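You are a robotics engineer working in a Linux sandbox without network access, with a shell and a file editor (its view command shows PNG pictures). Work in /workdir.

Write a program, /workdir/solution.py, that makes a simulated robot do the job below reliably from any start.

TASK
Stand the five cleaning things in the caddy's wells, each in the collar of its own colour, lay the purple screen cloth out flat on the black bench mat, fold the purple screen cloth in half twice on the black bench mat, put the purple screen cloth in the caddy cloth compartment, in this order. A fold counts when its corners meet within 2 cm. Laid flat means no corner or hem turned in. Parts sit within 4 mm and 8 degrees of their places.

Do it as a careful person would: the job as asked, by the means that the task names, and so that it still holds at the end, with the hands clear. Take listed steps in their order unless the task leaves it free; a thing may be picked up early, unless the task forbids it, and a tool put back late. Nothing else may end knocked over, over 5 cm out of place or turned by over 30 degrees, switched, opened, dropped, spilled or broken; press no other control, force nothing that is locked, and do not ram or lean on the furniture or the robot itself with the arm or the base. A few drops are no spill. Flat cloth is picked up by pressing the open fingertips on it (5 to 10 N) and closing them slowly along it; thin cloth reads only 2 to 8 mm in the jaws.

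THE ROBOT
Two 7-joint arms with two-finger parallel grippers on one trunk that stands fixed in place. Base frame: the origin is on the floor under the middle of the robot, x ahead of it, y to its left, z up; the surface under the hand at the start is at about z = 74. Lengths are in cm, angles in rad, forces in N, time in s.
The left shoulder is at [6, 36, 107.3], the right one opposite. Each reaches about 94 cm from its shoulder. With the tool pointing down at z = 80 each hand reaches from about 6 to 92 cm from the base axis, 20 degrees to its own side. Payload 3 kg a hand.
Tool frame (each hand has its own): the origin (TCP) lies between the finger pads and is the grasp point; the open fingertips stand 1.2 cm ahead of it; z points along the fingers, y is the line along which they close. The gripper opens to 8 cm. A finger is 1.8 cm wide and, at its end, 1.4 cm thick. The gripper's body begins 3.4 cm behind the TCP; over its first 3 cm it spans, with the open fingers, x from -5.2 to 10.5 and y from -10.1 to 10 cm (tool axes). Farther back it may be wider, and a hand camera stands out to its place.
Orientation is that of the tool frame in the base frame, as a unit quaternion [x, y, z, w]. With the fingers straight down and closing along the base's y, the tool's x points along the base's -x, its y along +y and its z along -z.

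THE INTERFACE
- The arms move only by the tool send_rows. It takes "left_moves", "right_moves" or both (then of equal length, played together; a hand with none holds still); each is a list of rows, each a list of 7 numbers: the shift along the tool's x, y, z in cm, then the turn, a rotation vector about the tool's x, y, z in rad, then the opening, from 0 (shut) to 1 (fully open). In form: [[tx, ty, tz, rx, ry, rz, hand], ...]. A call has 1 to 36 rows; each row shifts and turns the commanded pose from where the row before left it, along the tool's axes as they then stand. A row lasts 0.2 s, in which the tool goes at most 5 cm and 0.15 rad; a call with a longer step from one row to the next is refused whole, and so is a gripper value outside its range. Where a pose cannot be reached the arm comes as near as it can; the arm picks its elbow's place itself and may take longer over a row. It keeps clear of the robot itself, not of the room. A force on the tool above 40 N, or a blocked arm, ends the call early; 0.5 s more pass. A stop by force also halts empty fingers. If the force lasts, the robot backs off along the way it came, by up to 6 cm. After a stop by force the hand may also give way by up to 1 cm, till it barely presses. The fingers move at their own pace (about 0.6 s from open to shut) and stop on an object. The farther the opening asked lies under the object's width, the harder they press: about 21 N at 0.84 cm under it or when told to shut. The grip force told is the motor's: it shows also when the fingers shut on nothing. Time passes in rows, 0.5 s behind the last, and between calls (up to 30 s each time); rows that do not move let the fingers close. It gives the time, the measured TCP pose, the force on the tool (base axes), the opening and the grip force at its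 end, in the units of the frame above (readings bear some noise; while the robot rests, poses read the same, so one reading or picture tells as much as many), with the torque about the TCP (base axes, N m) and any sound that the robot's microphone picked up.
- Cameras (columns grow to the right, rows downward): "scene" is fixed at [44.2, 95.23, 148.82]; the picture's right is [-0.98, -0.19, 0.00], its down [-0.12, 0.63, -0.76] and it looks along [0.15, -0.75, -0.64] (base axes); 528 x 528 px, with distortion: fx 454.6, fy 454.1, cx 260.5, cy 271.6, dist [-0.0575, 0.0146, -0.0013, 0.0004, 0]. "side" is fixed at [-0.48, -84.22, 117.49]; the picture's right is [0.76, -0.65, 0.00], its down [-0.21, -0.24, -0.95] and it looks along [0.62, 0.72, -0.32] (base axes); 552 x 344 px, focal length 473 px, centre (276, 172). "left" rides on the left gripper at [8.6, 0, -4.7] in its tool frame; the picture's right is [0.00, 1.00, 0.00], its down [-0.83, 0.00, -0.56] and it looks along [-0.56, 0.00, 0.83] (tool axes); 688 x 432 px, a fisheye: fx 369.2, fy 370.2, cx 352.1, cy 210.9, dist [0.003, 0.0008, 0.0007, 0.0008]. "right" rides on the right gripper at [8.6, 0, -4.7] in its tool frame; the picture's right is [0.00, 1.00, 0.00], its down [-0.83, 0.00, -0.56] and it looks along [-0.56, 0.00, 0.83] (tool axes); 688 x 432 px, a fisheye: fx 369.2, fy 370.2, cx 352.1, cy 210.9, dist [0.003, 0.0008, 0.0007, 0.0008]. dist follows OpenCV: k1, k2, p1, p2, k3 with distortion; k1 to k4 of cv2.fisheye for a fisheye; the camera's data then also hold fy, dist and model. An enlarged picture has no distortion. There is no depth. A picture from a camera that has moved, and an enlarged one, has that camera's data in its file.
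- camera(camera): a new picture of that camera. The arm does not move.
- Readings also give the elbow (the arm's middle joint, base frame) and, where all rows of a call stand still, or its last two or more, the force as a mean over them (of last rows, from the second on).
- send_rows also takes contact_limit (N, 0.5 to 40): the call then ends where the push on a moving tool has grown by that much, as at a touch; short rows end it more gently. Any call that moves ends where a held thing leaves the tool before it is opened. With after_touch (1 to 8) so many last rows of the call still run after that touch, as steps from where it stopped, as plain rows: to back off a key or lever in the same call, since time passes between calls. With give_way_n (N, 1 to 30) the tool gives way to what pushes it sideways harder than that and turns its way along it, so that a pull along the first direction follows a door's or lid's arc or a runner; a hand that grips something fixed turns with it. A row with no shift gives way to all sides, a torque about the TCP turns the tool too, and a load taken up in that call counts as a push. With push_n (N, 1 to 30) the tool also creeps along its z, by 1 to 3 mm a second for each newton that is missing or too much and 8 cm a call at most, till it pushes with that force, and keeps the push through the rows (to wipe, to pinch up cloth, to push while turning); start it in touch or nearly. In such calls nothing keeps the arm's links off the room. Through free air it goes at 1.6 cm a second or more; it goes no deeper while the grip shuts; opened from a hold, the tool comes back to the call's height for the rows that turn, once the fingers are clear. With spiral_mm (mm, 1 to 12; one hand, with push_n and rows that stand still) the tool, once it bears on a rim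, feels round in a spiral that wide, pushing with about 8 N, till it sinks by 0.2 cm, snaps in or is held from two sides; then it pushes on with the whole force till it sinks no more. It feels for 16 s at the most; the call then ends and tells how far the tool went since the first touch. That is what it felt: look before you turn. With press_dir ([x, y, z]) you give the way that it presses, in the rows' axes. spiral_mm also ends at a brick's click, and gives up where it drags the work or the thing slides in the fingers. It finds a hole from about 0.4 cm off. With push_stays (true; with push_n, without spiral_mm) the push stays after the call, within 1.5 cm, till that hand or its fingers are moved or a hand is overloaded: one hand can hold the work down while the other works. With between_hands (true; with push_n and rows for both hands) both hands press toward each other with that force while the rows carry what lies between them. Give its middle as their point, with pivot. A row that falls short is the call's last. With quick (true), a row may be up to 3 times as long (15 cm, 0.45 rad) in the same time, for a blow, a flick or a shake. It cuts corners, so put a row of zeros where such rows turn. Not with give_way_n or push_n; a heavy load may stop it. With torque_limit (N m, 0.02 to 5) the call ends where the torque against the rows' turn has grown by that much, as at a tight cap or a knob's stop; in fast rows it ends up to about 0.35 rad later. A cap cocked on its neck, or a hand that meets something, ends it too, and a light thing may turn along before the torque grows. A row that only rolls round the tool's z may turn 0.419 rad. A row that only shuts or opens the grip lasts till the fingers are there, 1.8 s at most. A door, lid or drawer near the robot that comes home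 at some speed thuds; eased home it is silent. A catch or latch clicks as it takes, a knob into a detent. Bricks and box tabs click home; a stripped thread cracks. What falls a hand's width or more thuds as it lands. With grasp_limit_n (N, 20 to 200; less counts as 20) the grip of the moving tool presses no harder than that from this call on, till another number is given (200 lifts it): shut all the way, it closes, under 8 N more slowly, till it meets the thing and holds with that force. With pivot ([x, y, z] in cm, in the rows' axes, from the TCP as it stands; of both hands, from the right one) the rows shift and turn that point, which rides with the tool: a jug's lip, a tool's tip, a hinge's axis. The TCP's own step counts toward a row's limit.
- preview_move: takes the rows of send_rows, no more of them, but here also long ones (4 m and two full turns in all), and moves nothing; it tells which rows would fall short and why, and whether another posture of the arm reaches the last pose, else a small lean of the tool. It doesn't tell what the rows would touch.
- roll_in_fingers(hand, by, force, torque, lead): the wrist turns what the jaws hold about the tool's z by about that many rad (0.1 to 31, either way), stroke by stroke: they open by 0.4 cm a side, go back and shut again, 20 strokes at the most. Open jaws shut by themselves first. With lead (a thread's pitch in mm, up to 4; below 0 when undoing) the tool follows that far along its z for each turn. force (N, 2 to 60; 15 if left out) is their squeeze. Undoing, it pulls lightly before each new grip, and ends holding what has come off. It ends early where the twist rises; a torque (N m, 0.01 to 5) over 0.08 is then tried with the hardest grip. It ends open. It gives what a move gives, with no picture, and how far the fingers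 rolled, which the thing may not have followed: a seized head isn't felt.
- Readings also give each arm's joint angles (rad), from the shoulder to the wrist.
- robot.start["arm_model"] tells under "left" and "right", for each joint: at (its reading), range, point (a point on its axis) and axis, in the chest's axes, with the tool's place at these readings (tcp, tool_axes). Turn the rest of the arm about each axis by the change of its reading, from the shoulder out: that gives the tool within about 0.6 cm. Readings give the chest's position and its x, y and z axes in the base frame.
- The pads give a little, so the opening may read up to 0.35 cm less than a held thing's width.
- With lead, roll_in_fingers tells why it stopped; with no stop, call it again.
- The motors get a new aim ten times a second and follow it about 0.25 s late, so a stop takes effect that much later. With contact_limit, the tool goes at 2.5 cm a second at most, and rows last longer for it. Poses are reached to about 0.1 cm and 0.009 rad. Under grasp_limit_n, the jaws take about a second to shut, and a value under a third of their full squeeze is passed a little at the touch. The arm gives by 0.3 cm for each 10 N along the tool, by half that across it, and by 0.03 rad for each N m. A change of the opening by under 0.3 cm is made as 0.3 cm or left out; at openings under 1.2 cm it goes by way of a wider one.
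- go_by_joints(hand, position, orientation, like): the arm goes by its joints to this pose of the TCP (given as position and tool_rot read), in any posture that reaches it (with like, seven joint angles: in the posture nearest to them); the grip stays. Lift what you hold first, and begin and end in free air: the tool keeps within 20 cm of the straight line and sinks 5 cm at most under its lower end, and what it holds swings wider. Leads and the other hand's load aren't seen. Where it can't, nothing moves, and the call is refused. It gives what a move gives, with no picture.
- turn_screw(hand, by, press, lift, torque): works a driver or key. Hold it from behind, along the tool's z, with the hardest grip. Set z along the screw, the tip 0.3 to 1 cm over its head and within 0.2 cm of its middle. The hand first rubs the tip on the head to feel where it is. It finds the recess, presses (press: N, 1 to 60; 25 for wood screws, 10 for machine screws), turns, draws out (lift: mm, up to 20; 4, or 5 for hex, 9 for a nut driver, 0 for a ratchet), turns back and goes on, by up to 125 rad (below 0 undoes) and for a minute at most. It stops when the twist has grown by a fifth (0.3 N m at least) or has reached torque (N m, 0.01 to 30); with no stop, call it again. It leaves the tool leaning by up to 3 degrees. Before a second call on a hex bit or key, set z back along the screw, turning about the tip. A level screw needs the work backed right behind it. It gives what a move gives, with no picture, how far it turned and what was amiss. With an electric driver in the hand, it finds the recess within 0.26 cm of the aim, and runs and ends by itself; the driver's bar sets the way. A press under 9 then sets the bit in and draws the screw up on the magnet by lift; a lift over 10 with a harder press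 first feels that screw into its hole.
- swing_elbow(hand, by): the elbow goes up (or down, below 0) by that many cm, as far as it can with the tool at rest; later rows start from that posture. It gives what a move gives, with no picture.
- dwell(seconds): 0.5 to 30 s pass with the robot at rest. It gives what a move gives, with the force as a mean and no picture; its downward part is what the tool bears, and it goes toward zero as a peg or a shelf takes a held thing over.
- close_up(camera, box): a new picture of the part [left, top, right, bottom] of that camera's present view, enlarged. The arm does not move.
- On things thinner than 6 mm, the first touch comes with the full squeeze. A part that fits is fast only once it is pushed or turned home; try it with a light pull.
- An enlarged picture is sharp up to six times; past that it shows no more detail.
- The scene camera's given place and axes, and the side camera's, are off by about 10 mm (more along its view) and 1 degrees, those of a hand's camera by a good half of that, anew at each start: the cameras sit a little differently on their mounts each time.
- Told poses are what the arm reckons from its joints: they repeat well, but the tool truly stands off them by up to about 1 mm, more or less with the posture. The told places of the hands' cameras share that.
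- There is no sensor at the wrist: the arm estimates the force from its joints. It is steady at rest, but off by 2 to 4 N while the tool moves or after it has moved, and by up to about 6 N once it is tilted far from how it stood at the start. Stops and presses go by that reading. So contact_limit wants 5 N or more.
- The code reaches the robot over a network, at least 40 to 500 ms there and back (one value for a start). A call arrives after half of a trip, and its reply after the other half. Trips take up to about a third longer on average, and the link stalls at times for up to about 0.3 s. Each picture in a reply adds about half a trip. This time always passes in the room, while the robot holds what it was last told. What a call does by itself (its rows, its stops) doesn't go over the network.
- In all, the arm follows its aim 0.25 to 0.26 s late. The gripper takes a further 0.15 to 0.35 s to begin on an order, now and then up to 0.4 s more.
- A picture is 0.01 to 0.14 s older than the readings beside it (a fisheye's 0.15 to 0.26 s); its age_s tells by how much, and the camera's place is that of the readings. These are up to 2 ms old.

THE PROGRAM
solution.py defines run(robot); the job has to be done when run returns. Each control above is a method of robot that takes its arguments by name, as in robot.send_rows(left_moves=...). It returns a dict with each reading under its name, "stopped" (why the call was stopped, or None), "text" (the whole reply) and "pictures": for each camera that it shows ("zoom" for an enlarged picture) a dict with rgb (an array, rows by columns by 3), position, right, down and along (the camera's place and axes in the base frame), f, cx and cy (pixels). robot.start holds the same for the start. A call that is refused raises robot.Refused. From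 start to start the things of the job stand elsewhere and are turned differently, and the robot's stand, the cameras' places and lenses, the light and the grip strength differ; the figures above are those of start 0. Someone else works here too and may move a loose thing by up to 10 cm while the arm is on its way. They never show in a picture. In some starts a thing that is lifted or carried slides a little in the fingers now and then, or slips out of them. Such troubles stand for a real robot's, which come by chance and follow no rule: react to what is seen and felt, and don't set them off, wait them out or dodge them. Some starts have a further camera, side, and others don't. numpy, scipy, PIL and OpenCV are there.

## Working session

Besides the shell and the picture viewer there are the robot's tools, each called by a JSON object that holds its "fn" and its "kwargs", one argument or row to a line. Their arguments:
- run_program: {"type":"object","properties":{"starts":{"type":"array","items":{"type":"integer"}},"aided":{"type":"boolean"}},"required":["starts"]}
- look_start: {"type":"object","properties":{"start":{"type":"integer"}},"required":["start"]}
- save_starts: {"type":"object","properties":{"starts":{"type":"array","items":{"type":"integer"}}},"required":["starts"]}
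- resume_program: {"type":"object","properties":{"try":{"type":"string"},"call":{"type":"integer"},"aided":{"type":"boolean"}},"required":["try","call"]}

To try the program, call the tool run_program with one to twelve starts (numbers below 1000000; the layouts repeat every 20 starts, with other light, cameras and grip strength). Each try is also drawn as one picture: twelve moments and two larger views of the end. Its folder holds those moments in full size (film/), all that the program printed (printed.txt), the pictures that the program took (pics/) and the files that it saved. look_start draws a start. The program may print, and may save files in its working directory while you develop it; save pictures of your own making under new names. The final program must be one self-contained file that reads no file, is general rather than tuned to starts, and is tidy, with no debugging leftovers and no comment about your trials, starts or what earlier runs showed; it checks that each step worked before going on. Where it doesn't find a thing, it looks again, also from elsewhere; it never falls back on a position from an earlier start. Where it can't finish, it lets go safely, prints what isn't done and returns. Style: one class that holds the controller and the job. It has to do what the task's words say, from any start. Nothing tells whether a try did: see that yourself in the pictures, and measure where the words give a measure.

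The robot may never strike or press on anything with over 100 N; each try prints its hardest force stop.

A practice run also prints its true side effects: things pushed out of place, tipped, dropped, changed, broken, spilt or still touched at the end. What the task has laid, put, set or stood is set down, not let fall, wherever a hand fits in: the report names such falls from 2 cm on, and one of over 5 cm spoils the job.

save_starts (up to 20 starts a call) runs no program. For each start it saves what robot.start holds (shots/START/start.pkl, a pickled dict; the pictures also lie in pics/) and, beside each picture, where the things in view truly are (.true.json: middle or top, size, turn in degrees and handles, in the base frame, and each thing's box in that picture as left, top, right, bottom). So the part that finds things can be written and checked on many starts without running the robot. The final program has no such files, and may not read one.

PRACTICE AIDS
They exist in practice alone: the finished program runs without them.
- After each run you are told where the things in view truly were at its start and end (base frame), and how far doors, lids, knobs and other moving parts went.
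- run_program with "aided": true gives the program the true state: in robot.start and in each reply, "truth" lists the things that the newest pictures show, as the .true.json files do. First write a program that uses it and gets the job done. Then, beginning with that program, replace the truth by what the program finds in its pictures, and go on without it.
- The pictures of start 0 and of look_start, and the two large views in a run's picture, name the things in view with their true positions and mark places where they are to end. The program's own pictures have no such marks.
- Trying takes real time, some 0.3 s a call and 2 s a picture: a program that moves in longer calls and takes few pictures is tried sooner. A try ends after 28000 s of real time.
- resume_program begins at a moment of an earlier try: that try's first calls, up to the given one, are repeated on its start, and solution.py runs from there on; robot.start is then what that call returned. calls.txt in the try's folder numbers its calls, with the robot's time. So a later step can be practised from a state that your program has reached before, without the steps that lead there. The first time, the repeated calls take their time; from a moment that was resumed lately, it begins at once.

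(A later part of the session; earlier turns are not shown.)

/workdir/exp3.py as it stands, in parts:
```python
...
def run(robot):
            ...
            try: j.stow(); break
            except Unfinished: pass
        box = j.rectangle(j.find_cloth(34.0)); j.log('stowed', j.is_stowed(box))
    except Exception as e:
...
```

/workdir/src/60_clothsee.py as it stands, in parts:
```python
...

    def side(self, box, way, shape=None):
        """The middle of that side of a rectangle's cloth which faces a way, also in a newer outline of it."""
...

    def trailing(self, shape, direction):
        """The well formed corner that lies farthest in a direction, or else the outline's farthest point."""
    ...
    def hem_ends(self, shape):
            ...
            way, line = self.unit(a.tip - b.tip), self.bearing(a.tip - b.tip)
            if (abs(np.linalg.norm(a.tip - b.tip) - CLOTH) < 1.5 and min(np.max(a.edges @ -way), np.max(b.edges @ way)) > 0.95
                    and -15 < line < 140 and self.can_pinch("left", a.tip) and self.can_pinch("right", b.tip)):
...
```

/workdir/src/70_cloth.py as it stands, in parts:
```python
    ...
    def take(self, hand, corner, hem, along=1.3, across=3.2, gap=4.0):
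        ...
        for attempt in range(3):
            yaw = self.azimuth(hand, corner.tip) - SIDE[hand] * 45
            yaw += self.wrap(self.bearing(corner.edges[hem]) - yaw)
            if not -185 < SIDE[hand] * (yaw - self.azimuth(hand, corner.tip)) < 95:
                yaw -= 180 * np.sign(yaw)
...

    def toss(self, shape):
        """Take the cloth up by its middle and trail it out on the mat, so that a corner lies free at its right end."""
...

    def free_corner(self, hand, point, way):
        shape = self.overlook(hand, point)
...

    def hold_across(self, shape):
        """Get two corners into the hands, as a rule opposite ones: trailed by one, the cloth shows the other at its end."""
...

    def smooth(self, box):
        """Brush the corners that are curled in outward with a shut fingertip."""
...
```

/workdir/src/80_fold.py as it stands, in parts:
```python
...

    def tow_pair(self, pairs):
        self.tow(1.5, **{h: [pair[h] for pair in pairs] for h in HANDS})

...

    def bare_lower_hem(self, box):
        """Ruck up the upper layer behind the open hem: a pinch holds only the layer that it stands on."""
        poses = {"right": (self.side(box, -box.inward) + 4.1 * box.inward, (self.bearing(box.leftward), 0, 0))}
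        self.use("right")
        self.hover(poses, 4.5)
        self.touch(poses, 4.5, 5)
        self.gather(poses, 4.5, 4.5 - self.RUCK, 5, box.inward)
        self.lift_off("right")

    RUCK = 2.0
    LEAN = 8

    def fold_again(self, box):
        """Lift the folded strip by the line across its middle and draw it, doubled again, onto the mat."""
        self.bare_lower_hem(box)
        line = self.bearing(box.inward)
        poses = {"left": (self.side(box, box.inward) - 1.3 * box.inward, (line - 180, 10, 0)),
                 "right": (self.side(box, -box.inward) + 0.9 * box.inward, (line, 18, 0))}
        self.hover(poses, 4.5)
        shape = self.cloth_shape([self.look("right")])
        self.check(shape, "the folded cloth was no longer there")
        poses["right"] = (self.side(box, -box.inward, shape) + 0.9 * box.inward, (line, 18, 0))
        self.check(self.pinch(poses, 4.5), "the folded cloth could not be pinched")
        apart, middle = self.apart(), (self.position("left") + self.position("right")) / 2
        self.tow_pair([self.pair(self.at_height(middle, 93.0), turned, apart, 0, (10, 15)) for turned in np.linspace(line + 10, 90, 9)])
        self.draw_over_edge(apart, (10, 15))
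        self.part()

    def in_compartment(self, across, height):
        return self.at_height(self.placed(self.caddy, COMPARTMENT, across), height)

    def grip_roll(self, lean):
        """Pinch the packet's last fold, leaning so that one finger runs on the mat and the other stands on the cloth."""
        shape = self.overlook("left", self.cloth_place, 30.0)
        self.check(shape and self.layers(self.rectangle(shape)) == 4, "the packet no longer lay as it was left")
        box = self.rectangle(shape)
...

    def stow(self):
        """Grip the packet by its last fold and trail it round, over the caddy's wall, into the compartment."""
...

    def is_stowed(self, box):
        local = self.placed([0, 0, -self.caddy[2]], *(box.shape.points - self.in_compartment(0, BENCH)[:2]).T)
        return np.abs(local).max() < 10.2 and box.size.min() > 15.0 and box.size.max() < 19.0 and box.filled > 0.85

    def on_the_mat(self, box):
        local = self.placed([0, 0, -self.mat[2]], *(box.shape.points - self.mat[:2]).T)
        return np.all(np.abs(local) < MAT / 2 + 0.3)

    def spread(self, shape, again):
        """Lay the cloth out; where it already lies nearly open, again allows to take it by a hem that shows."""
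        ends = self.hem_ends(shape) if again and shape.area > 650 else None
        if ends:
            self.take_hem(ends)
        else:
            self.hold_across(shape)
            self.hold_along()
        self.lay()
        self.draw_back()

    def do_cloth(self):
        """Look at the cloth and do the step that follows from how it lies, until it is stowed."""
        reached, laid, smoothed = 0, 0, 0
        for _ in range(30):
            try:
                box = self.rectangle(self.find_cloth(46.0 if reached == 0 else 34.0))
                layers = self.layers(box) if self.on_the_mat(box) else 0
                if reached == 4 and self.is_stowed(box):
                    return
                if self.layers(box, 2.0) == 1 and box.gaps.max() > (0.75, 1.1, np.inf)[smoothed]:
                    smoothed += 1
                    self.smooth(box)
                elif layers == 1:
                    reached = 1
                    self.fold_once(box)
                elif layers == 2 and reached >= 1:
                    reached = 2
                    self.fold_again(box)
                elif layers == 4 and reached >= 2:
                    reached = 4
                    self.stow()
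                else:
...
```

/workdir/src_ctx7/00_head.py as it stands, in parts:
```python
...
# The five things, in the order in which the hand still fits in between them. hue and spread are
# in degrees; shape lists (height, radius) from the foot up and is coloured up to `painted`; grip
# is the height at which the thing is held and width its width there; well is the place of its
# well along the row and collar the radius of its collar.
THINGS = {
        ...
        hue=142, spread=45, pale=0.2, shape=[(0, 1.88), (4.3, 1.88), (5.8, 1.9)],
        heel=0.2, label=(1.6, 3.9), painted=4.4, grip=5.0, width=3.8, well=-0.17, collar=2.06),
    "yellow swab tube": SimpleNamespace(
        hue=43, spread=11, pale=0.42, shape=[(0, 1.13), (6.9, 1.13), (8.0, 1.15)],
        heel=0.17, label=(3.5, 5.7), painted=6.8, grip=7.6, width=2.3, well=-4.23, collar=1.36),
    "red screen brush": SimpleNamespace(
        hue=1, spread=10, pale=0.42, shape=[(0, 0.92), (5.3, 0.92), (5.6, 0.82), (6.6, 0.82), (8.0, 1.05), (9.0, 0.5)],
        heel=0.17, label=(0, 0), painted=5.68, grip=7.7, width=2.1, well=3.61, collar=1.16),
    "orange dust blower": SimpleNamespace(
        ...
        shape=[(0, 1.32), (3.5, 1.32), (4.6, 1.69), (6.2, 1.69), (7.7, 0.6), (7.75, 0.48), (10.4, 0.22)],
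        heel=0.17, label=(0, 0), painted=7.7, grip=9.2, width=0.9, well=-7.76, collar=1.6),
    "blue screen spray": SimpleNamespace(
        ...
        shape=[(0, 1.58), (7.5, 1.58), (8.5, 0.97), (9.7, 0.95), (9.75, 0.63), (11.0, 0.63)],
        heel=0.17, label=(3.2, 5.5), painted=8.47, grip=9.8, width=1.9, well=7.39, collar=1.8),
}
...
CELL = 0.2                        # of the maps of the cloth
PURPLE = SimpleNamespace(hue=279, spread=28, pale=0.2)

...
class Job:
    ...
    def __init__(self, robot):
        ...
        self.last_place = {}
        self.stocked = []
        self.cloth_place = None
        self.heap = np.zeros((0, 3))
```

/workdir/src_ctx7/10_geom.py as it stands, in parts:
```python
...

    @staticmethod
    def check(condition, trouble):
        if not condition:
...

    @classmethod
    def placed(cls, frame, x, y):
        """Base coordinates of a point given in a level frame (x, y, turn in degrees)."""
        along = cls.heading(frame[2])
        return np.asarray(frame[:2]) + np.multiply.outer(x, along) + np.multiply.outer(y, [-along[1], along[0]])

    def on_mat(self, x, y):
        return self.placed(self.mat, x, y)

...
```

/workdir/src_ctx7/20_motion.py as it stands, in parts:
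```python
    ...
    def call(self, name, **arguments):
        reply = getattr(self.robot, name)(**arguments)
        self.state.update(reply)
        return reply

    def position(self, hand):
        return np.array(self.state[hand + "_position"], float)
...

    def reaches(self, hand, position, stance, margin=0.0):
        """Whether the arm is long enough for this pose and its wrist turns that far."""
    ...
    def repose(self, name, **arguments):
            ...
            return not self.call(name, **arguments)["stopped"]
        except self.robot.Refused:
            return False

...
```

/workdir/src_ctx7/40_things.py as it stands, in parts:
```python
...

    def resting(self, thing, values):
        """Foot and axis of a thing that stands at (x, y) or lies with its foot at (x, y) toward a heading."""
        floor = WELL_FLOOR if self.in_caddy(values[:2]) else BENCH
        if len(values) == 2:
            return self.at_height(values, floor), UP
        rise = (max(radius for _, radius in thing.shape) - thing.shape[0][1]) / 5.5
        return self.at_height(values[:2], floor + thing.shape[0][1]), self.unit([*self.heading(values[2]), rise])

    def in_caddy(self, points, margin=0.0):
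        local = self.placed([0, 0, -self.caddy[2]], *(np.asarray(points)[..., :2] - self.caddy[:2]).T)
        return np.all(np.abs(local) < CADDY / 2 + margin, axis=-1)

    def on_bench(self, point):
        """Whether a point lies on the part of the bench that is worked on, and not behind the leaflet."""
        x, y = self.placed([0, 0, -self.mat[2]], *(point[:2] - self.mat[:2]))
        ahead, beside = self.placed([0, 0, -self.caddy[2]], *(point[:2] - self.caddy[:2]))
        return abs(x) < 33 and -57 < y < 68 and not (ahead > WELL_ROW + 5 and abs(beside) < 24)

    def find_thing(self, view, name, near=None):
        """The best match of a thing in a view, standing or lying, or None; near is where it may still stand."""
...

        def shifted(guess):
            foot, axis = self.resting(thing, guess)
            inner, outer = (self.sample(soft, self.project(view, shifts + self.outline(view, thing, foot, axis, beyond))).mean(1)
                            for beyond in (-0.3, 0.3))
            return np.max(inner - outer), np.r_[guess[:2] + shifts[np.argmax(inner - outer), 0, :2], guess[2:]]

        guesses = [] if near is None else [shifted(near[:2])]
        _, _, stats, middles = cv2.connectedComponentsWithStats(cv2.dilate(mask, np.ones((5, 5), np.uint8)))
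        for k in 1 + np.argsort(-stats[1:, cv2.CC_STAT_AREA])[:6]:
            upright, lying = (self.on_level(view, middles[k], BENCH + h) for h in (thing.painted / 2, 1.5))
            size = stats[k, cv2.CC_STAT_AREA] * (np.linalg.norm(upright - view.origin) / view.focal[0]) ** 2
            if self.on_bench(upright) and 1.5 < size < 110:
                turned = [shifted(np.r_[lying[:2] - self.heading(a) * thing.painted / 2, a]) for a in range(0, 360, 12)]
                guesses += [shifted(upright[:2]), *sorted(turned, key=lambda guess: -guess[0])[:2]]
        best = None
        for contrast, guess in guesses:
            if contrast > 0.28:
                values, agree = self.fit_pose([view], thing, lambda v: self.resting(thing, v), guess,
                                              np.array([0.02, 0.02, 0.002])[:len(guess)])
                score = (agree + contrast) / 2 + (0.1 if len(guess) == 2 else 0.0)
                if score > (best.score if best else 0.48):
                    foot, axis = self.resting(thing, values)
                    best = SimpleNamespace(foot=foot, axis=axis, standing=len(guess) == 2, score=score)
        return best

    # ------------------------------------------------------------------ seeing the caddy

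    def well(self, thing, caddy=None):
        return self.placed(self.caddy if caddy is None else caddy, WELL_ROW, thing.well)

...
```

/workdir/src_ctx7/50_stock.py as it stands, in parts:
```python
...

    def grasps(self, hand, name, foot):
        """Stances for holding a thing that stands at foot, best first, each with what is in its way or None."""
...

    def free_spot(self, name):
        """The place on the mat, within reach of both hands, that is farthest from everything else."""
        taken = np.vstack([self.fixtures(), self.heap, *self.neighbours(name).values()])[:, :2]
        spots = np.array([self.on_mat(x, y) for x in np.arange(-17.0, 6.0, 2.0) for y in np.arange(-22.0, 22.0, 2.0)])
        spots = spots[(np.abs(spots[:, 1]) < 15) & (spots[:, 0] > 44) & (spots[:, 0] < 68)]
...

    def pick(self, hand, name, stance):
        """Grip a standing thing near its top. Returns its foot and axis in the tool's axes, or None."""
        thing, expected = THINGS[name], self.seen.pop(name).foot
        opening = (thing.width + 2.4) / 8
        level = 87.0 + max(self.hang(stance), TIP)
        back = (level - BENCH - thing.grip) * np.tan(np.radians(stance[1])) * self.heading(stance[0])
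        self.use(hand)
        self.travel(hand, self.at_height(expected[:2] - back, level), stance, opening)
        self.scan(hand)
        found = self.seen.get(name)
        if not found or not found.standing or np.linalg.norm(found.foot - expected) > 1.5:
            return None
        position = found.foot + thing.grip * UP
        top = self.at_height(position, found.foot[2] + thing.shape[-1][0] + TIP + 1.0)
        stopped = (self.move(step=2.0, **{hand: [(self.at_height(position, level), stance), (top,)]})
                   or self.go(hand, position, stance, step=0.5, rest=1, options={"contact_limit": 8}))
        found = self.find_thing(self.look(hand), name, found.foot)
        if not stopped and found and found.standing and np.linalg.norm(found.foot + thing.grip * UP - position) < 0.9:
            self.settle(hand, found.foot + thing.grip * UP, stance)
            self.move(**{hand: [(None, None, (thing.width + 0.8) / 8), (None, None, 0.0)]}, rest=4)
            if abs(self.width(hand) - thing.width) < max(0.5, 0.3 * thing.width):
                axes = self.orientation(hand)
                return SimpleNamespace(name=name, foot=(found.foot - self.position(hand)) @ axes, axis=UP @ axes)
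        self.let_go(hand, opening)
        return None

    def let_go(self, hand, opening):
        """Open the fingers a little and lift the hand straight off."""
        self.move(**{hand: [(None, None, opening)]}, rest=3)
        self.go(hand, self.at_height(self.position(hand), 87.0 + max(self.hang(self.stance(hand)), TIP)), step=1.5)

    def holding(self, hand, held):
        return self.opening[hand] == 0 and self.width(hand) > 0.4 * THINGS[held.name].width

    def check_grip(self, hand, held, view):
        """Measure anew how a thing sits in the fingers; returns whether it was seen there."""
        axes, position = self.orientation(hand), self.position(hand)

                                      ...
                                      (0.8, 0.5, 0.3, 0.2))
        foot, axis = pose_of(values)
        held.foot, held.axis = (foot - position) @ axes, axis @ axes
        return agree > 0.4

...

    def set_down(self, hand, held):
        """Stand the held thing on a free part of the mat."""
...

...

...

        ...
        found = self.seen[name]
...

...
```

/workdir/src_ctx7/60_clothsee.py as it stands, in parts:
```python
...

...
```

View /workdir/v/a.png

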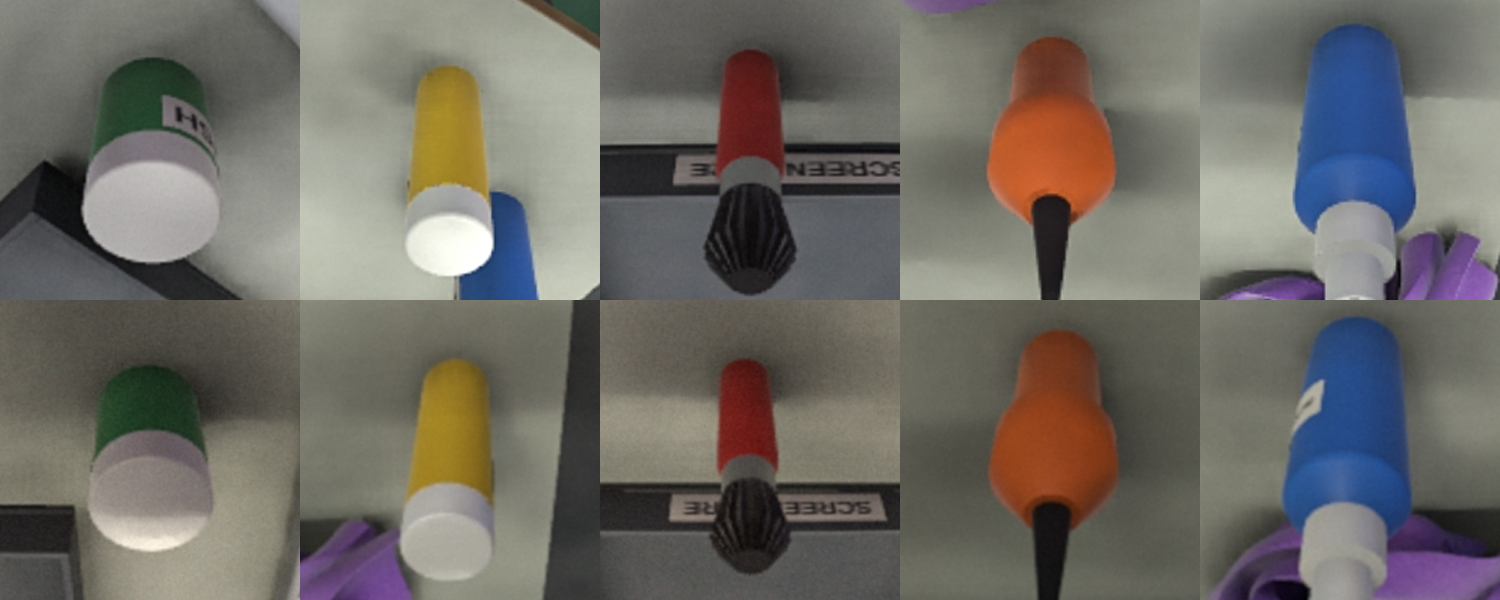

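```bash
cd /workdir && cp -r src src_ctx8 && cat > /tmp/e.py <<'E'
import re
def sub(f, a, b, n=1):
    p='/workdir/src/'+f; s=open(p).read(); assert s.count(a)==n,(f,a,s.count(a)); open(p,'w').write(s.replace(a,b))
def between(f, a, b, new):
    p='/workdir/src/'+f; s=open(p).read(); i=s.index(a); k=s.index(b,i+1) if b else len(s); open(p,'w').write(s[:i]+new+s[k:])
E
cp /tmp/e.py ed.py; cat > /tmp/a.py <<'E'
import sys; sys.path.insert(0,'/workdir')
from ed import *
# head
sub('00_head.py','''# in degrees; shape lists (height, radius) from the foot up and is coloured up to `painted`; grip
# is the height at which the thing is held and width its width there; well is the place of its
# well along the row and collar the radius of its collar.''','''# in degrees; shape lists (height, radius) from the foot up and is coloured up to `painted`, above
# which it is light (cap 1) or dark (cap -1); grip is the height at which the thing is held and
# width its width there; well is the place of its well along the row and collar the collar's radius.''')
sub('00_head.py','painted=4.4, ','painted=4.4, cap=1, '); sub('00_head.py','painted=6.8, ','painted=6.8, cap=1, ')
sub('00_head.py','painted=5.68, ','painted=5.68, cap=1, '); sub('00_head.py','painted=7.7, ','painted=7.7, cap=-1, ')
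sub('00_head.py','painted=8.47, ','painted=8.47, cap=1, ')
sub('00_head.py','''        self.stocked = []
''','''        self.misses = 0
        self.held = None
        self.stocked = []
        self.stage = 0
''')
sub('10_geom.py','''    @staticmethod
    def at_height''','''    @classmethod
    def within(cls, frame, points, half):
        """Which points lie in a rectangle that reaches half (x, y) to either side of a frame's origin."""
        local = cls.placed([0, 0, -frame[2]], *(np.asarray(points)[..., :2] - frame[:2]).T)
        return np.all(np.abs(local) < half, axis=-1)

    @staticmethod
    def at_height''')
sub('20_motion.py','''        reply = getattr(self.robot, name)(**arguments)
''','''        try:
            reply = getattr(self.robot, name)(**arguments)
        except self.robot.Refused as refusal:
            raise Unfinished(f"the robot refused a call ({refusal})") from refusal
''')
sub('20_motion.py','''        except self.robot.Refused:
''','''        except Unfinished:
''')
sub('20_motion.py','''    def reaches(self''','''    def easy_yaw(self, hand, position, yaw, period=360.0):
        """The yaw, counted in whole periods, that is nearest to the middle of the wrist's range."""
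        middle = self.azimuth(hand, position) - SIDE[hand] * 45
        return middle + self.wrap(yaw - middle, period)

    def reaches(self''')
# things
between('40_things.py','    def resting(','    def on_bench(','''    def resting(self, thing, values):
        """Foot and axis of a thing that stands at (x, y), or lies with its foot at (x, y) toward a heading,
        perhaps raised by a fourth value on whatever is under it."""
        floor = WELL_FLOOR if self.within(self.caddy, values, CADDY / 2) else BENCH
        if len(values) == 2:
            return self.at_height(values, floor), UP
        rise = (max(radius for _, radius in thing.shape) - thing.shape[0][1]) / 5.5
        return self.at_height(values, floor + thing.shape[0][1] + sum(values[3:])), self.unit([*self.heading(values[2]), rise])

    def capless(self, view, thing, foot, axis):
        """From 0, where a lying thing shows its cap at the end that is taken for its top, to 2, where the other end has it."""
        toward = self.camera_pose(view)[0] - foot
        crest = foot + 0.6 * np.interp(thing.painted + 0.5, *np.array(thing.shape).T) * self.unit(toward - toward @ axis * axis)
        beyond = np.array([0.35, 0.55, 0.75])
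        ends = self.project(view, crest + np.multiply.outer([thing.painted + beyond, thing.heel - beyond], axis))
        top, bottom = np.log(self.sample(view.rgb.min(2), ends) + 10.0).mean(1)
        return 1 - np.tanh(thing.cap * (top - bottom))

''')
between('40_things.py','        def shifted(guess):','    # ------------------------------------------------------------------ seeing the caddy','''        def shifted(guess):
            foot, axis = self.resting(thing, guess)
            inner, outer = (self.sample(soft, self.project(view, shifts + self.outline(view, thing, foot, axis, beyond))).mean(1)
                            for beyond in (-0.3, 0.3))
            shift = shifts[np.argmax(inner - outer), 0]
            doubt = 0.15 * self.capless(view, thing, foot + shift, axis) if len(guess) > 2 else 0.0
            return np.max(inner - outer) - doubt, np.r_[guess[:2] + shift[:2], guess[2:]]

        guesses = [] if near is None else [shifted(near[:2])]
        _, _, stats, middles = cv2.connectedComponentsWithStats(cv2.dilate(mask, np.ones((5, 5), np.uint8)))
        for k in 1 + np.argsort(-stats[1:, cv2.CC_STAT_AREA])[:6]:
            upright, lying = (self.on_level(view, middles[k], BENCH + h) for h in (thing.painted / 2, 1.5))
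            size = stats[k, cv2.CC_STAT_AREA] * (np.linalg.norm(upright - view.origin) / view.focal[0]) ** 2
            if self.on_bench(upright) and 1.5 < size < 110:
                turned = sorted((shifted(np.r_[lying[:2] - self.heading(a) * thing.painted / 2, a]) for a in range(0, 360, 12)),
                                key=lambda guess: -guess[0])
                guesses += [shifted(upright[:2]), *turned[:2], (turned[0][0], np.r_[turned[0][1], 0.0])]
        best = None
        for contrast, guess in guesses:
            if contrast > 0.28:
                values, agree = self.fit_pose([view], thing, lambda v: self.resting(thing, v), guess,
                                              np.array([0.02, 0.02, 0.002, 0.02])[:len(guess)])
                score = (agree + contrast) / 2 + 0.1 * (3 - len(guess))
                if score > (best.score if best else 0.48) and -0.5 < sum(values[3:]) < 6:
                    foot, axis = self.resting(thing, values)
                    best = SimpleNamespace(foot=foot, axis=axis, standing=len(guess) == 2, score=score)
        return best

''')
# stock
between('50_stock.py','    def grasps(','    def free_spot(','''    def grip(self, thing, found, stance):
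        """The TCP's place for holding a thing, and the thing's width there. It is held near its top, but by
        its middle where it lies and the hand is upright."""
        if found.standing:
            return found.foot + thing.grip * UP, thing.width
        length, (upright, lean) = thing.shape[-1][0], self.heading(abs(stance[1]))
        level = min(thing.grip, length - 1.2) if lean else length / 2
        point = found.foot + level * found.axis
        low = found.foot[2] - thing.shape[0][1] + TIP * upright + 0.9 * lean + 0.25 - point[2]
        width = thing.width if lean else 2 * np.interp(level, *np.array(thing.shape).T)
        return point - self.tool(*stance)[:, 2] * max(low, 0.0) / upright, width

    def stances(self, hand, thing, found):
        """The stances in which a hand might take a thing, each with how awkward it is."""
        if found.standing:
            return [((yaw, pitch), pitch / 25 + abs(yaw) / 400) for pitch in (8, 20, 32, 44) for yaw in range(-90, 91, 15)]
        middle, heading = self.azimuth(hand, found.foot) - SIDE[hand] * 45, self.bearing(found.axis)
        yaws = [self.easy_yaw(hand, found.foot, heading + turn) for turn in (0, 180)]
        stances = [((yaw, 0), 2 + abs(yaw - middle) / 200) for yaw in yaws]
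        ends = found.foot + np.outer([-1.0, thing.painted + 1.0], found.axis)
        plain = self.within(self.mat, ends, MAT / 2).all() and found.foot[2] < BENCH + thing.shape[0][1] + 0.2
        return stances + [((yaws[0], -42), 0.0)] * bool(plain and -135 < SIDE[hand] * (yaws[0] - middle) < 105)

    def grasps(self, hand, name, found):
        """Stances for taking a thing, best first, each with the thing that is in its way or None."""
        others, fixed = self.neighbours(name), self.fixtures()
        options = []
        for stance, awkward in self.stances(hand, THINGS[name], found):
            position, width = self.grip(THINGS[name], found, stance)
            room = {key: self.clearance(position, stance, width + 2.4, points)
                    for key, points in (*others.items(), ("fixtures", fixed))}
            tightest = min(room, key=room.get)
            if self.reaches(hand, position, stance, 1.0) and (room["fixtures"] > 0.5 or stance[1] == 0):
                cloth = self.clearance(position, stance, width + 2.4, self.heap)
                merit = min(room[tightest], 1.2) + 0.15 * min(cloth, 1.0) - awkward + 5 * (room[tightest] > 0.4)
                options.append((merit, stance, tightest if room[tightest] < 0.4 and tightest in others else None))
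        return [option[1:] for option in sorted(options, key=lambda option: -option[0])]

''')
sub('50_stock.py','np.arange(-17.0, 6.0, 2.0)','np.arange(-14.0, 6.0, 2.0)')
between('50_stock.py','    def pick(','    def holding(','''    def pick(self, hand, name, stance):
        """Grip a thing where it is seen to be. Returns its foot and axis in the tool's axes, or None."""
        thing, expected = THINGS[name], self.seen.pop(name)
        position, width = self.grip(thing, expected, stance)
        opening, level = (width + 2.4) / 8, 87.0 + max(self.hang(stance), TIP)
        back = (level - position[2]) * np.tan(np.radians(max(stance[1], 0))) * self.heading(stance[0])
        self.use(hand)
        self.travel(hand, self.at_height(position[:2] - back, level), stance, opening)
        self.scan(hand)
        found = self.seen.get(name)
        if not found or found.axis @ expected.axis < 0.9 or np.linalg.norm(found.foot - expected.foot) > 1.5:
            return None
        if not found.standing:
            stance = (stance[0] + self.wrap(self.bearing(found.axis) - stance[0], 180), stance[1])
        position = self.grip(thing, found, stance)[0]
        top = self.at_height(position, self.surface(thing, found.foot, found.axis)[:, 2].max() + TIP + 1.0)
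        stopped = (self.move(step=2.0, **{hand: [(self.at_height(position, level), stance), (top,)]})
                   or self.go(hand, position, stance, step=0.5, rest=1, options={"contact_limit": 8}))
        if found.standing:
            found = self.find_thing(self.look(hand), name, found.foot)
        if not stopped and found and found.standing == expected.standing:
            goal = self.grip(thing, found, stance)[0]
            if np.linalg.norm(goal - position) < 0.9 and self.settle(hand, goal, stance):
                self.move(**{hand: [(None, None, (width + 0.8) / 8), (None, None, 0.0)]}, rest=4)
                if abs(self.width(hand) - width) < max(0.5, 0.3 * width):
                    axes = self.orientation(hand)
                    return SimpleNamespace(name=name, hand=hand, foot=(found.foot - self.position(hand)) @ axes, axis=found.axis @ axes)
        self.let_go(hand, opening)
        return None

    def let_go(self, hand, opening):
        """Open the fingers a little and lift the hand straight off."""
        self.held = None
        self.move(**{hand: [(None, None, opening)]}, rest=3)
        self.go(hand, self.at_height(self.position(hand), 87.0 + max(self.hang(self.stance(hand)), TIP)), step=1.5)

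''')
sub('50_stock.py','''        foot, axis = pose_of(values)
        held.foot, held.axis = (foot - position) @ axes, axis @ axes
''','''        if agree > 0.4:
            foot, axis = pose_of(values)
            held.foot, held.axis = (foot - position) @ axes, axis @ axes
''')
between('50_stock.py','    def set_down(','    # ------------------------------------------------------------------ stocking','''    def turn(self, hand, held):
        """Lift a thing that lay. A leaning hand turns it upright; an upright hand turns its top to the robot, for a leaning one."""
        spot, (yaw, pitch, _) = self.at_height(self.free_spot(held.name), 97.0), self.stance(hand)
        heading = self.bearing(self.orientation(hand) @ held.axis)
        stance = (0, pitch + 90) if pitch < -20 else (self.easy_yaw(hand, spot, yaw + 180 - heading), 0)
        if not (self.go(hand, self.at_height(self.position(hand), 97.0), step=1.2) or self.go(hand, spot, stance, step=2.5, turn=6.0, rest=1)):
            self.check_grip(hand, held, self.look(hand))

    def set_down(self, hand, held):
        """Stand the held thing on a free part of the mat, or lay it there where it is held level."""
        thing, stance, axis = THINGS[held.name], self.stance(hand), self.orientation(hand) @ held.axis
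        goal = SimpleNamespace(foot=self.free_spot(held.name), axis=UP, standing=axis[2] > 0.7)
        if goal.standing:
            pitch = np.degrees(np.arctan2(-held.axis[0], -held.axis[2]))
            while self.hang((0, pitch)) > -held.foot @ held.axis - 0.4 and pitch > 36:
                pitch -= 1
            stance = (next((s[0] for s, _ in self.grasps(hand, held.name, goal) if abs(s[1] - pitch) < 9), 0), pitch)
        else:
            goal.axis, goal.foot = axis, self.at_height(goal.foot - axis * thing.shape[-1][0] / 2, BENCH + thing.shape[0][1])
        if self.carry(hand, held, [goal.foot + 1.5 * UP], stance):
            self.check_grip(hand, held, self.look(hand))
            self.lower(hand, held, goal.foot[2] - 0.4, 0.2)
        goal.foot = self.at_height(self.foot_of(hand, held), goal.foot[2])
        self.seen[held.name] = goal
        self.let_go(hand, (self.width(hand) + 1.6) / 8)

''')
between('50_stock.py','    def advance(',None,'''    def advance(self, name, shift=False):
        """Do the next thing that brings a thing nearer to its well, or (shift) only out of the way."""
        self.search(name, self.last_place.get(name, self.mat))
        found = self.seen[name]
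        self.last_place[name] = found.foot
        hand = "left" if found.foot[1] > -18 else "right"
        options = self.grasps(hand, name, found)
        self.check(options, f"the {name} is out of reach")
        blocker = options[0][1]
        if blocker and blocker not in self.stocked and not shift:
            return self.advance(blocker, True)
        stances = [stance for stance, other in options if other == blocker]
        stance = stances[self.misses // 2 % len(stances)]
        held = self.held = self.pick(hand, name, stance)
        self.misses = 0 if held else self.misses + 1
        if not held:
            return
        direct = found.standing and hand == "left" and not shift and stance[1] < 25
        if direct and self.insert(held):
            self.stocked.append(name)
            self.seen[name] = SimpleNamespace(foot=self.at_height(self.well(THINGS[name]), WELL_FLOOR), axis=UP, standing=True)
            return
        if not found.standing:
            self.turn(hand, held)
        if self.holding(hand, held):
            self.set_down(hand, held)
        else:
            self.last_place[name] = self.foot_of(hand, held)
            self.let_go(hand, 0.5)
        if direct:
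            self.locate_caddy()

    def find_things(self):
        self.locate_caddy()
        for side in SIDE.values():
            self.look_out(*self.outlooks(self.on_mat(-20, 42 * side))[0])
        for name in THINGS:
            self.search(name, self.mat)

    def stock_caddy(self):
        for _ in range(40):
            missing = [name for name in THINGS if name not in self.stocked]
            if not missing:
                return
            self.advance(missing[0])
        raise Unfinished("not all things could be stood in their wells")
''')
between('90_run.py','    def work(',None,'''    def work(self):
        self.survey()
        self.find_things()
        self.stock_caddy()
        self.cloth_place = self.heap[:, :2].mean(0) if len(self.heap) else None
        self.do_cloth()
        self.heap = np.zeros((0, 3))
        self.locate_caddy()
        self.stock_caddy()
        for hand in HANDS:
            self.park(hand)

    def give_up(self, trouble):
        """Tell what is not done, put down whatever is held and take the hands away."""
        undone = [f"stand the {name} in its well" for name in THINGS if name not in self.stocked] + list(CLOTH_STEPS[self.stage:])
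        print(f"Stopped because {trouble}. Not done: {'; '.join(undone) or 'the last look at the caddy'}.")
        try:
            if self.held and self.holding(self.held.hand, self.held):
                self.set_down(self.held.hand, self.held)
            self.let_down()
            for hand in HANDS:
                self.park(hand)
        except Unfinished as further:
            print(f"The hands could not be taken away: {further}.")


def run(robot):
    job = Job(robot)
    try:
        job.work()
    except Unfinished as trouble:
        job.give_up(trouble)
''')
sub('00_head.py','''PURPLE = Simple''','''CLOTH_STEPS = ("lay the cloth out flat", "fold it in half", "fold it in half again", "put it in its compartment")
PURPLE = Simple''')
E
python3 /tmp/a.py && grep -n "in_caddy" src/*.py; python3 - <<'E'
import sys; sys.path.insert(0,'/workdir')
from dev import *
J=load()
for s,c,name in ((21,57,'yellow swab tube'),(32,57,'yellow swab tube'),(34,126,'orange dust blower')):
    d=f'/workdir/runs/051_start{s}'; v=loadview(f'{d}/v{c:03d}_left.pkl'); j=setup(J,d)
    t0=time.time(); f=j.find_thing(v,name); print(f,j.capless(v,J.THINGS[name],f.foot,f.axis),time.time()-t0); print(j.grasps('left',name,f), [j.grip(J.THINGS[name],f,g[0]) for g in j.grasps('left',name,f)])
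E
```

```text
namespace(foot=array([54.68454763, 13.9073938 , 75.13      ]), axis=array([ 0.89275615, -0.45052552,  0.00363634]), standing=False, score=np.float64(0.9257789480485692)) 0.01827505260453155 0.5870423316955566
[((-26.777596763544906, -42), None), ((-26.777596763544906, 0), None), ((-206.77759676354492, 0), None)] [(array([61.22896744, 10.60478073, 75.74399134]), 2.3), (array([58.25557221, 12.10529173, 75.45      ]), np.float64(2.26)), (array([58.25557221, 12.10529173, 75.45      ]), np.float64(2.26))]
namespace(foot=array([52.43254249, 13.46476651, 75.13      ]), axis=array([-0.94797194,  0.31833313,  0.00363634]), standing=False, score=np.float64(0.7236021611483585)) 0.6081514023832952 1.0214715003967285
[((-18.562276490721587, 0), None), ((-198.5622764907216, 0), None)] [(array([48.64065473, 14.73809901, 75.45      ]), np.float64(2.26)), (array([48.64065473, 14.73809901, 75.45      ]), np.float64(2.26))]
namespace(foot=array([54.06498954, 23.49307918, 75.32      ]), axis=array([-0.97858057,  0.19461461,  0.06712102]), standing=False, score=np.float64(0.9095748025324015)) 1.0357101906562969 0.9112699031829834
[((-191.24790672503644, -42), None), ((-11.247906725036493, 0), None), ((-191.24790672503644, 0), None)] [(array([45.06204834, 25.2835336 , 75.93751335]), 0.9), (array([48.9763706 , 24.50507516, 75.66902929]), np.float64(3.38)), (array([48.9763706 , 24.50507516, 75.66902929]), np.float64(3.38))]
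```

```bash
cd /workdir && cat > /tmp/a.py <<'E'
import sys; sys.path.insert(0,'/workdir')
from ed import *
f='60_clothsee.py'
between(f,'    def side(','    def trailing(','''    def side(self, box, way):
        """The middle of that side of a rectangle's cloth which faces a way."""
        offsets = box.shape.points - box.middle
        return box.middle + way * np.median((offsets @ way)[(np.abs(offsets @ [-way[1], way[0]]) < 3.5) & (offsets @ way > 0)])

    def layers(self, box, slack=0.0):
        """1, 2 or 4 where a rectangle is the cloth laid flat, or neatly folded once or twice; else 0."""
        for count, size, over, filled, gap in ((1, (CLOTH, CLOTH), 2.4, 0.945, 1.1),
                                               (2, (CLOTH / 2, CLOTH), 1.5, 0.935, 1.2),
                                               (4, (CLOTH / 2, CLOTH / 2), 2.3, 0.88, 1.8)):
            excess = box.size - size
            if -0.5 < excess.min() and excess.max() < over and box.filled > filled - slack / 100 and box.gaps.max() < gap + slack:
                return count
        return 0

    def hems(self, view, point, inward):
        """Where the lower and the upper hem of the folded cloth lie, measured inward from a point.
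        The lower one is the cloth's outline; the upper one shows as a thin dark line."""
        depth, across = np.arange(-2.0, 4.5, 0.04), np.linspace(-1.4, 1.4, 15)
        pixels = self.project(view, self.at_height(self.placed([*point, self.bearing(inward)], *np.meshgrid(depth, across)), BENCH + 0.1))
        tint = self.sample(self.tint(view, PURPLE), pixels).mean(0)
        lower = depth[np.argmax(tint > 0.3 * np.percentile(tint, 80))]
        groove = ndimage.gaussian_filter(np.log(self.sample(self.grey(view), pixels) + 5), (0.7, 1.8), order=(0, 2))
        lines = depth[np.argmax(groove * (np.abs(depth - lower - 1.6) < 1.3), axis=1)]
        upper = np.median(lines)
        return lower, upper if np.mean(np.abs(lines - upper) < 0.3) > 0.6 else lower

''')
sub(f,'''            if (abs(np.linalg.norm(a.tip - b.tip) - CLOTH) < 1.5 and''','''            if (-2.4 < np.linalg.norm(a.tip - b.tip) - CLOTH < 1.5 and''')
f='70_cloth.py'
sub(f,'''            yaw = self.azimuth(hand, corner.tip) - SIDE[hand] * 45
            yaw += self.wrap(self.bearing(corner.edges[hem]) - yaw)
''','''            yaw = self.easy_yaw(hand, corner.tip, self.bearing(corner.edges[hem]))
''')
between(f,'    def toss(','    def free_corner(','''    def toss(self, shape, attempt):
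        """Take the cloth up at one place and trail it out on the mat, so that the corner farthest from there lies free."""
        reach = shape.points - shape.middle
        farthest = np.argmax(np.linalg.norm(reach, axis=1)) + attempt * len(reach) // 4
        point = shape.middle + reach[farthest % len(reach)] * (0.45 if shape.area > 420 else 0.2 if attempt else 0.0)
        hand = "right" if self.can_pinch("right", point) else "left"
        self.use(hand)
        pose = self.pose_at(hand, self.at_height(point, BENCH + 3.5), 0)
        self.travel(hand, self.at_height(pose[0], 90.0), pose[1], 0.75)
        self.go(hand, pose[0], step=1.0, options={"contact_limit": 6})
        self.move(rest=3, **{hand: [(None, None, 0.0)]})
        self.check(self.has_cloth(hand) or self.pinch({hand: pose}, 5.0), "the cloth could not be taken up")
        self.cloth_place = self.spot(19, -6)[:2]
        start = -34 if hand == "right" else -10
        self.tow(3.0, **{hand: [self.pose_at(hand, point, 0) for point in (self.at_height(pose[0], 112.0), self.spot(19, start, 114.0))]})
        self.pause()
        self.lead(hand, [(19, start, 106.0), (19, 5, 80.0), (19, 11, 78.0)], 0, 3.0)
        self.release(hand)

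''')
between(f,'    def hold_across(','    def smooth(','''    def hold_across(self):
        """Get two opposite corners into the hands: trailed by one, the cloth shows the other at its end."""
        self.use("right")
        self.take("right", self.free_corner("right", self.spot(21, -10), -90), 1)
        self.cloth_place = self.spot(17, -16)[:2]
        across = self.position("right")[1] - self.spot(0)[1]
        self.lead("right", [(19, across / 2, 100.0), (17, 7, 121.0)], 135, 3.5)
        self.pause()
        self.lead("right", [(17, 7, 118.5), (17, -2, 114.5), (17, -12, 109.0), (17, -35, 83.0), (17, -42, 77.5)], 135, 3.0)
        corner = self.free_corner("left", self.spot(17, -6), 90)
        self.check(np.linalg.norm(corner.tip - self.position("right")[:2]) > 33.5, "the opposite corner did not lie free")
        self.take("left", corner, 1, 1.5, 6.5)

    def hold_along(self):
        """Trail the cloth by its diagonal, which shows a third corner, and move the left hand to that one."""
        yaws = (self.stance("left")[0] + self.wrap(-45 - self.stance("left")[0], 180), 135)
        near = max(4.0, 36.0 - self.spot(0)[0])
        self.cloth_place = self.spot(near + 18)[:2]
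        self.lead_both([(17, -10, 96.0), (near + 4, -1, 103.0)], np.clip(self.apart() - 4, 24, 28), yaws, 3.0)
        apart = self.stretch(40.0) - 1.2
        self.check(apart > 31.0, "the cloth was not held by opposite corners")
        self.pause()
        self.lead_both([(near + depth, -1, height) for depth, height in ((0, 102.0), (0, 98.5), (6, 95.5), (11, 91.5), (23, 80.0), (27, 78.0))],
                       apart, yaws)
        self.release("left")
        self.go("right", None, self.leaning(135, 24, 80))
        corner = self.free_corner("left", self.spot(near + 14), 195)
        hem = self.position("right")[:2] - corner.tip
        self.check(21 < np.linalg.norm(hem) < 32, "no neighbouring corner lay free")
        self.take("left", corner, int(np.argmax(corner.edges @ hem)))

    def take_hem(self, ends):
        """Take two neighbouring corners, one in each hand, and turn the hem between them across the bench."""
        self.use("right")
        for hand, corner, other in (("right", ends[1], ends[0]), ("left", ends[0], ends[1])):
            self.take(hand, corner, int(np.argmax(corner.edges @ (other.tip - corner.tip))))
        line, middle = self.bearing(ends[0].tip - ends[1].tip), (self.position("left") + self.position("right")) / 2
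        middles = np.linspace(self.at_height(middle, 92.0), self.spot(22, 0, 98.0), 6)
        self.tow_pair([self.pair(middle, turned, 25.0, 0, (12, 12)) for middle, turned in zip(middles, np.linspace(line, 90, 6))], 2.5)

    def lay(self):
        """Lay the cloth down toward the robot. Where enough of it lies on the mat, the hem that was held
        is let go over the bench's edge, where it unfolds."""
        self.cloth_place = self.spot(19)[:2]
        self.lead_both([(22, 0, 98.0), (20, 0, 109.0)], np.clip(self.apart() - 2, 21, 22), step=3.0)
        apart = self.stretch(28.5) - 0.7
        self.check(apart > 22.0, "the cloth was not held by the ends of a hem")
        self.pause()
        self.lead_both([(34, 0, 109.0), (34, 0, 105.5), (27, 0, 102.0), (21, 0, 97.5), (6, 0, 82.0)], apart, step=2.0)
        view = self.look("left")
        band = [self.spot(depth, across) for depth in (17, 18, 19) for across in range(-9, 10)]
        self.check(np.mean(self.sample(self.coloured(view, PURPLE), self.project(view, band))) > 0.7, "the cloth did not hang open")
        self.lead_both([(5, 0, 81.0), (-3, 0, 77.5)], apart, step=2.0)
        self.release(*HANDS)
        self.use("right")
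        shape = self.overlook("right", self.spot(15), 42.0)
        self.check(shape, "the cloth was not where it had been laid")
        self.draw_back(shape)

    def draw_back(self, shape):
        """Press on the cloth's far side and slide it back from the bench's edge onto the mat, which smooths it."""
        points = ndimage.gaussian_filter1d(shape.points, 2, axis=0, mode="wrap")
        places = {h: points[np.argmax(points @ [1.0, SIDE[h]])] - [2.4, SIDE[h] * 2.8] for h in HANDS}
        spread = places["left"] - places["right"]
        if spread[1] < 22.5 or abs(spread[0]) > 8:
            far = np.median(points[points[:, 0] > points[:, 0].max() - 2], axis=0)
            places = {"left" if far[1] > self.spot(0)[1] else "right": far + 4 * self.unit(shape.middle - far)}
            self.use(*places)
        poses = {h: self.pose_at(h, self.at_height(place, BENCH + 2), -SIDE[h] * 30) for h, place in places.items()}
        self.hover(poses, 0.0)
        self.touch(poses, 0.0, 6.5)
        goals = {h: self.pose_at(h, [self.spot(35.0)[0], *self.position(h)[1:]], -SIDE[h] * 30) for h in poses}
        self.move(step=0.7, rest=1, options={"push_n": 6.5}, **{h: [goal] for h, goal in goals.items()})
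        self.part()
        self.cloth_place = self.spot(22)[:2]

''')
f='80_fold.py'
sub(f,'''    def tow_pair(self, pairs):
        self.tow(1.5, ''','''    def tow_pair(self, pairs, step=1.5):
        self.tow(step, ''')
between(f,'    def bare_lower_hem(','    def in_compartment(','''    def bare_lower_hem(self, box):
        """Ruck up the upper layer behind the open hem until a strip of the lower one is bare, as a pinch holds
        only the layer that it stands on. Returns the place at which it takes both."""
        hem, line = self.side(box, -box.inward), self.bearing(box.inward)
        self.use("right")
        for ruck in self.RUCKS:
            poses = {"right": (hem + 4.1 * box.inward, (line + 90, 0, 0))}
            self.hover(poses, 4.5)
            self.touch(poses, 4.5, 5)
            self.gather(poses, 4.5, 4.5 - ruck, 5, box.inward)
            self.move(step=1.5, rest=2, right=[(self.at_height(self.position("right"), 82.0),), (self.at_height(hem, 82.0), (line, 18)),
                                               (self.at_height(hem + box.inward, 79.5),)])
            lower, upper = self.hems(self.look("right"), hem, box.inward)
            hem = hem + lower * box.inward
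            self.lift_off("right")
            if upper - lower > 0.95:
                break
        return hem + np.clip(upper - lower - 0.3, 0.9, 1.5) * box.inward

    RUCKS = (2.4, 2.9, 3.3)
    LEAN = 8

    def fold_again(self, box):
        """Lift the folded strip by the line across its middle and draw it, doubled again, onto the mat."""
        line = self.bearing(box.inward)
        poses = {"left": (self.side(box, box.inward) - 1.3 * box.inward, (line - 180, 10, 0)),
                 "right": (self.bare_lower_hem(box), (line, 18, 0))}
        self.hover(poses, 4.5)
        self.check(self.pinch(poses, 4.5), "the folded cloth could not be pinched")
        apart, middle = self.apart(), (self.position("left") + self.position("right")) / 2
        self.tow_pair([self.pair(self.at_height(middle, 93.0), turned, apart, 0, (10, 15)) for turned in np.linspace(line + 10, 90, 9)])
        self.draw_over_edge(apart, (10, 15))
        self.part()

''')
between(f,'    def is_stowed(',None,'''    def is_stowed(self, box):
        inside = self.within([*self.in_compartment(0, BENCH)[:2], self.caddy[2]], box.shape.points, 10.2).all()
        return inside and box.size.min() > 15.0 and box.size.max() < 19.0 and box.filled > 0.85

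    def spread(self, shape, attempt):
        """Lay the cloth out: by a whole hem where one shows, but not at every attempt; else from the start."""
        ends = self.hem_ends(shape) if attempt % 4 != 3 and shape.area > 560 else None
        if ends:
            self.take_hem(ends)
        else:
            self.toss(shape, attempt)
            self.hold_across()
            self.hold_along()
        self.lay()

    def do_cloth(self):
        """Look at the cloth and do the step that follows from how it lies, until it is stowed."""
        attempts, mended, doing = 0, [], 0
        while attempts < 14:
            try:
                box = self.rectangle(self.find_cloth(34.0 if doing > 1 else 46.0))
                if doing == 4 and self.is_stowed(box):
                    self.stage = 4
                    return
                on_mat = self.within(self.mat, box.shape.points, MAT / 2 + 0.2).all()
                nearly_flat = self.layers(box, 1.5) == 1
                layers = self.layers(box, 0.1 * max(attempts - 4, 0)) * on_mat
                self.stage = min({0: 0, 1: 1, 2: 2, 4: 3}[layers], max(doing, 1))
                if box.shape.points[:, 0].min() < self.spot(2.6 if nearly_flat else 0.8)[0] and mended.count("drawn") < 2:
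                    mended.append("drawn")
                    self.draw_back(box.shape)
                elif nearly_flat and box.gaps.max() > (0.8, 1.1, np.inf)[mended.count("smoothed")]:
                    mended.append("smoothed")
                    self.smooth(box)
                elif self.stage and layers == 2 ** (self.stage - 1) and mended.count(self.stage) < 2:
                    mended.append(self.stage)
                    doing = self.stage + 1
                    (self.fold_once, self.fold_again, self.stow)[self.stage - 1](box)
                else:
                    attempts, mended, doing, self.stage = attempts + 1, [], 0, 0
                    self.spread(box.shape, attempts - 1)
            except Unfinished as trouble:
                print(f"Trying again, as {trouble}.")
                self.let_down()
        raise Unfinished("the cloth could not be folded and stowed")
''')
sub(f,"    def stow(self):","    def stow(self, box):")
E
python3 /tmp/a.py; sed -n '/def grip_roll/,/def is_stowed/p' src/80_fold.py
```

```text
    def grip_roll(self, lean):
        """Pinch the packet's last fold, leaning so that one finger runs on the mat and the other stands on the cloth."""
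        shape = self.overlook("left", self.cloth_place, 30.0)
        self.check(shape and self.layers(self.rectangle(shape)) == 4, "the packet no longer lay as it was left")
        box = self.rectangle(shape)
        poses = {"left": (self.side(box, box.inward) + (lean / 15 - 0.7) * box.inward, (self.bearing(box.inward) - 90, 0, -lean))}
        self.hover(poses, 4.0)
        return self.pinch(poses, 4.0, 7, -box.inward)

    def stow(self, box):
        """Grip the packet by its last fold and trail it round, over the caddy's wall, into the compartment."""
        self.locate_caddy()
        self.check(any(self.grip_roll(lean) for lean in (self.LEAN, 13, 5, 10)), "the packet could not be gripped")
        start, yaw = self.position("left"), self.caddy[2]
        bend = [(self.at_height(start + [ahead, aside, 0], height), (yaw + turned - 90, 0, -12))
                for ahead, aside, height, turned in ((1.5, 0, 79.0, 0), (4, 2, 80.0, 22), (5, 6, 80.5, 48), (4.5, 11, 81.0, 72))]
        run = [(self.in_compartment(across, height), (yaw, 0, -12)) for across, height in ((-14, 81.3), (-8, 82.0), (2, 79.0), (7.3, 77.0))]
        self.tow(1.2, left=bend + run)
        self.go("left", self.in_compartment(6.5, 77.0), None, 0.2, rest=3)
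        self.lift_off("left")
        self.cloth_place = self.in_compartment(0, BENCH)[:2]

    def is_stowed(self, box):
```

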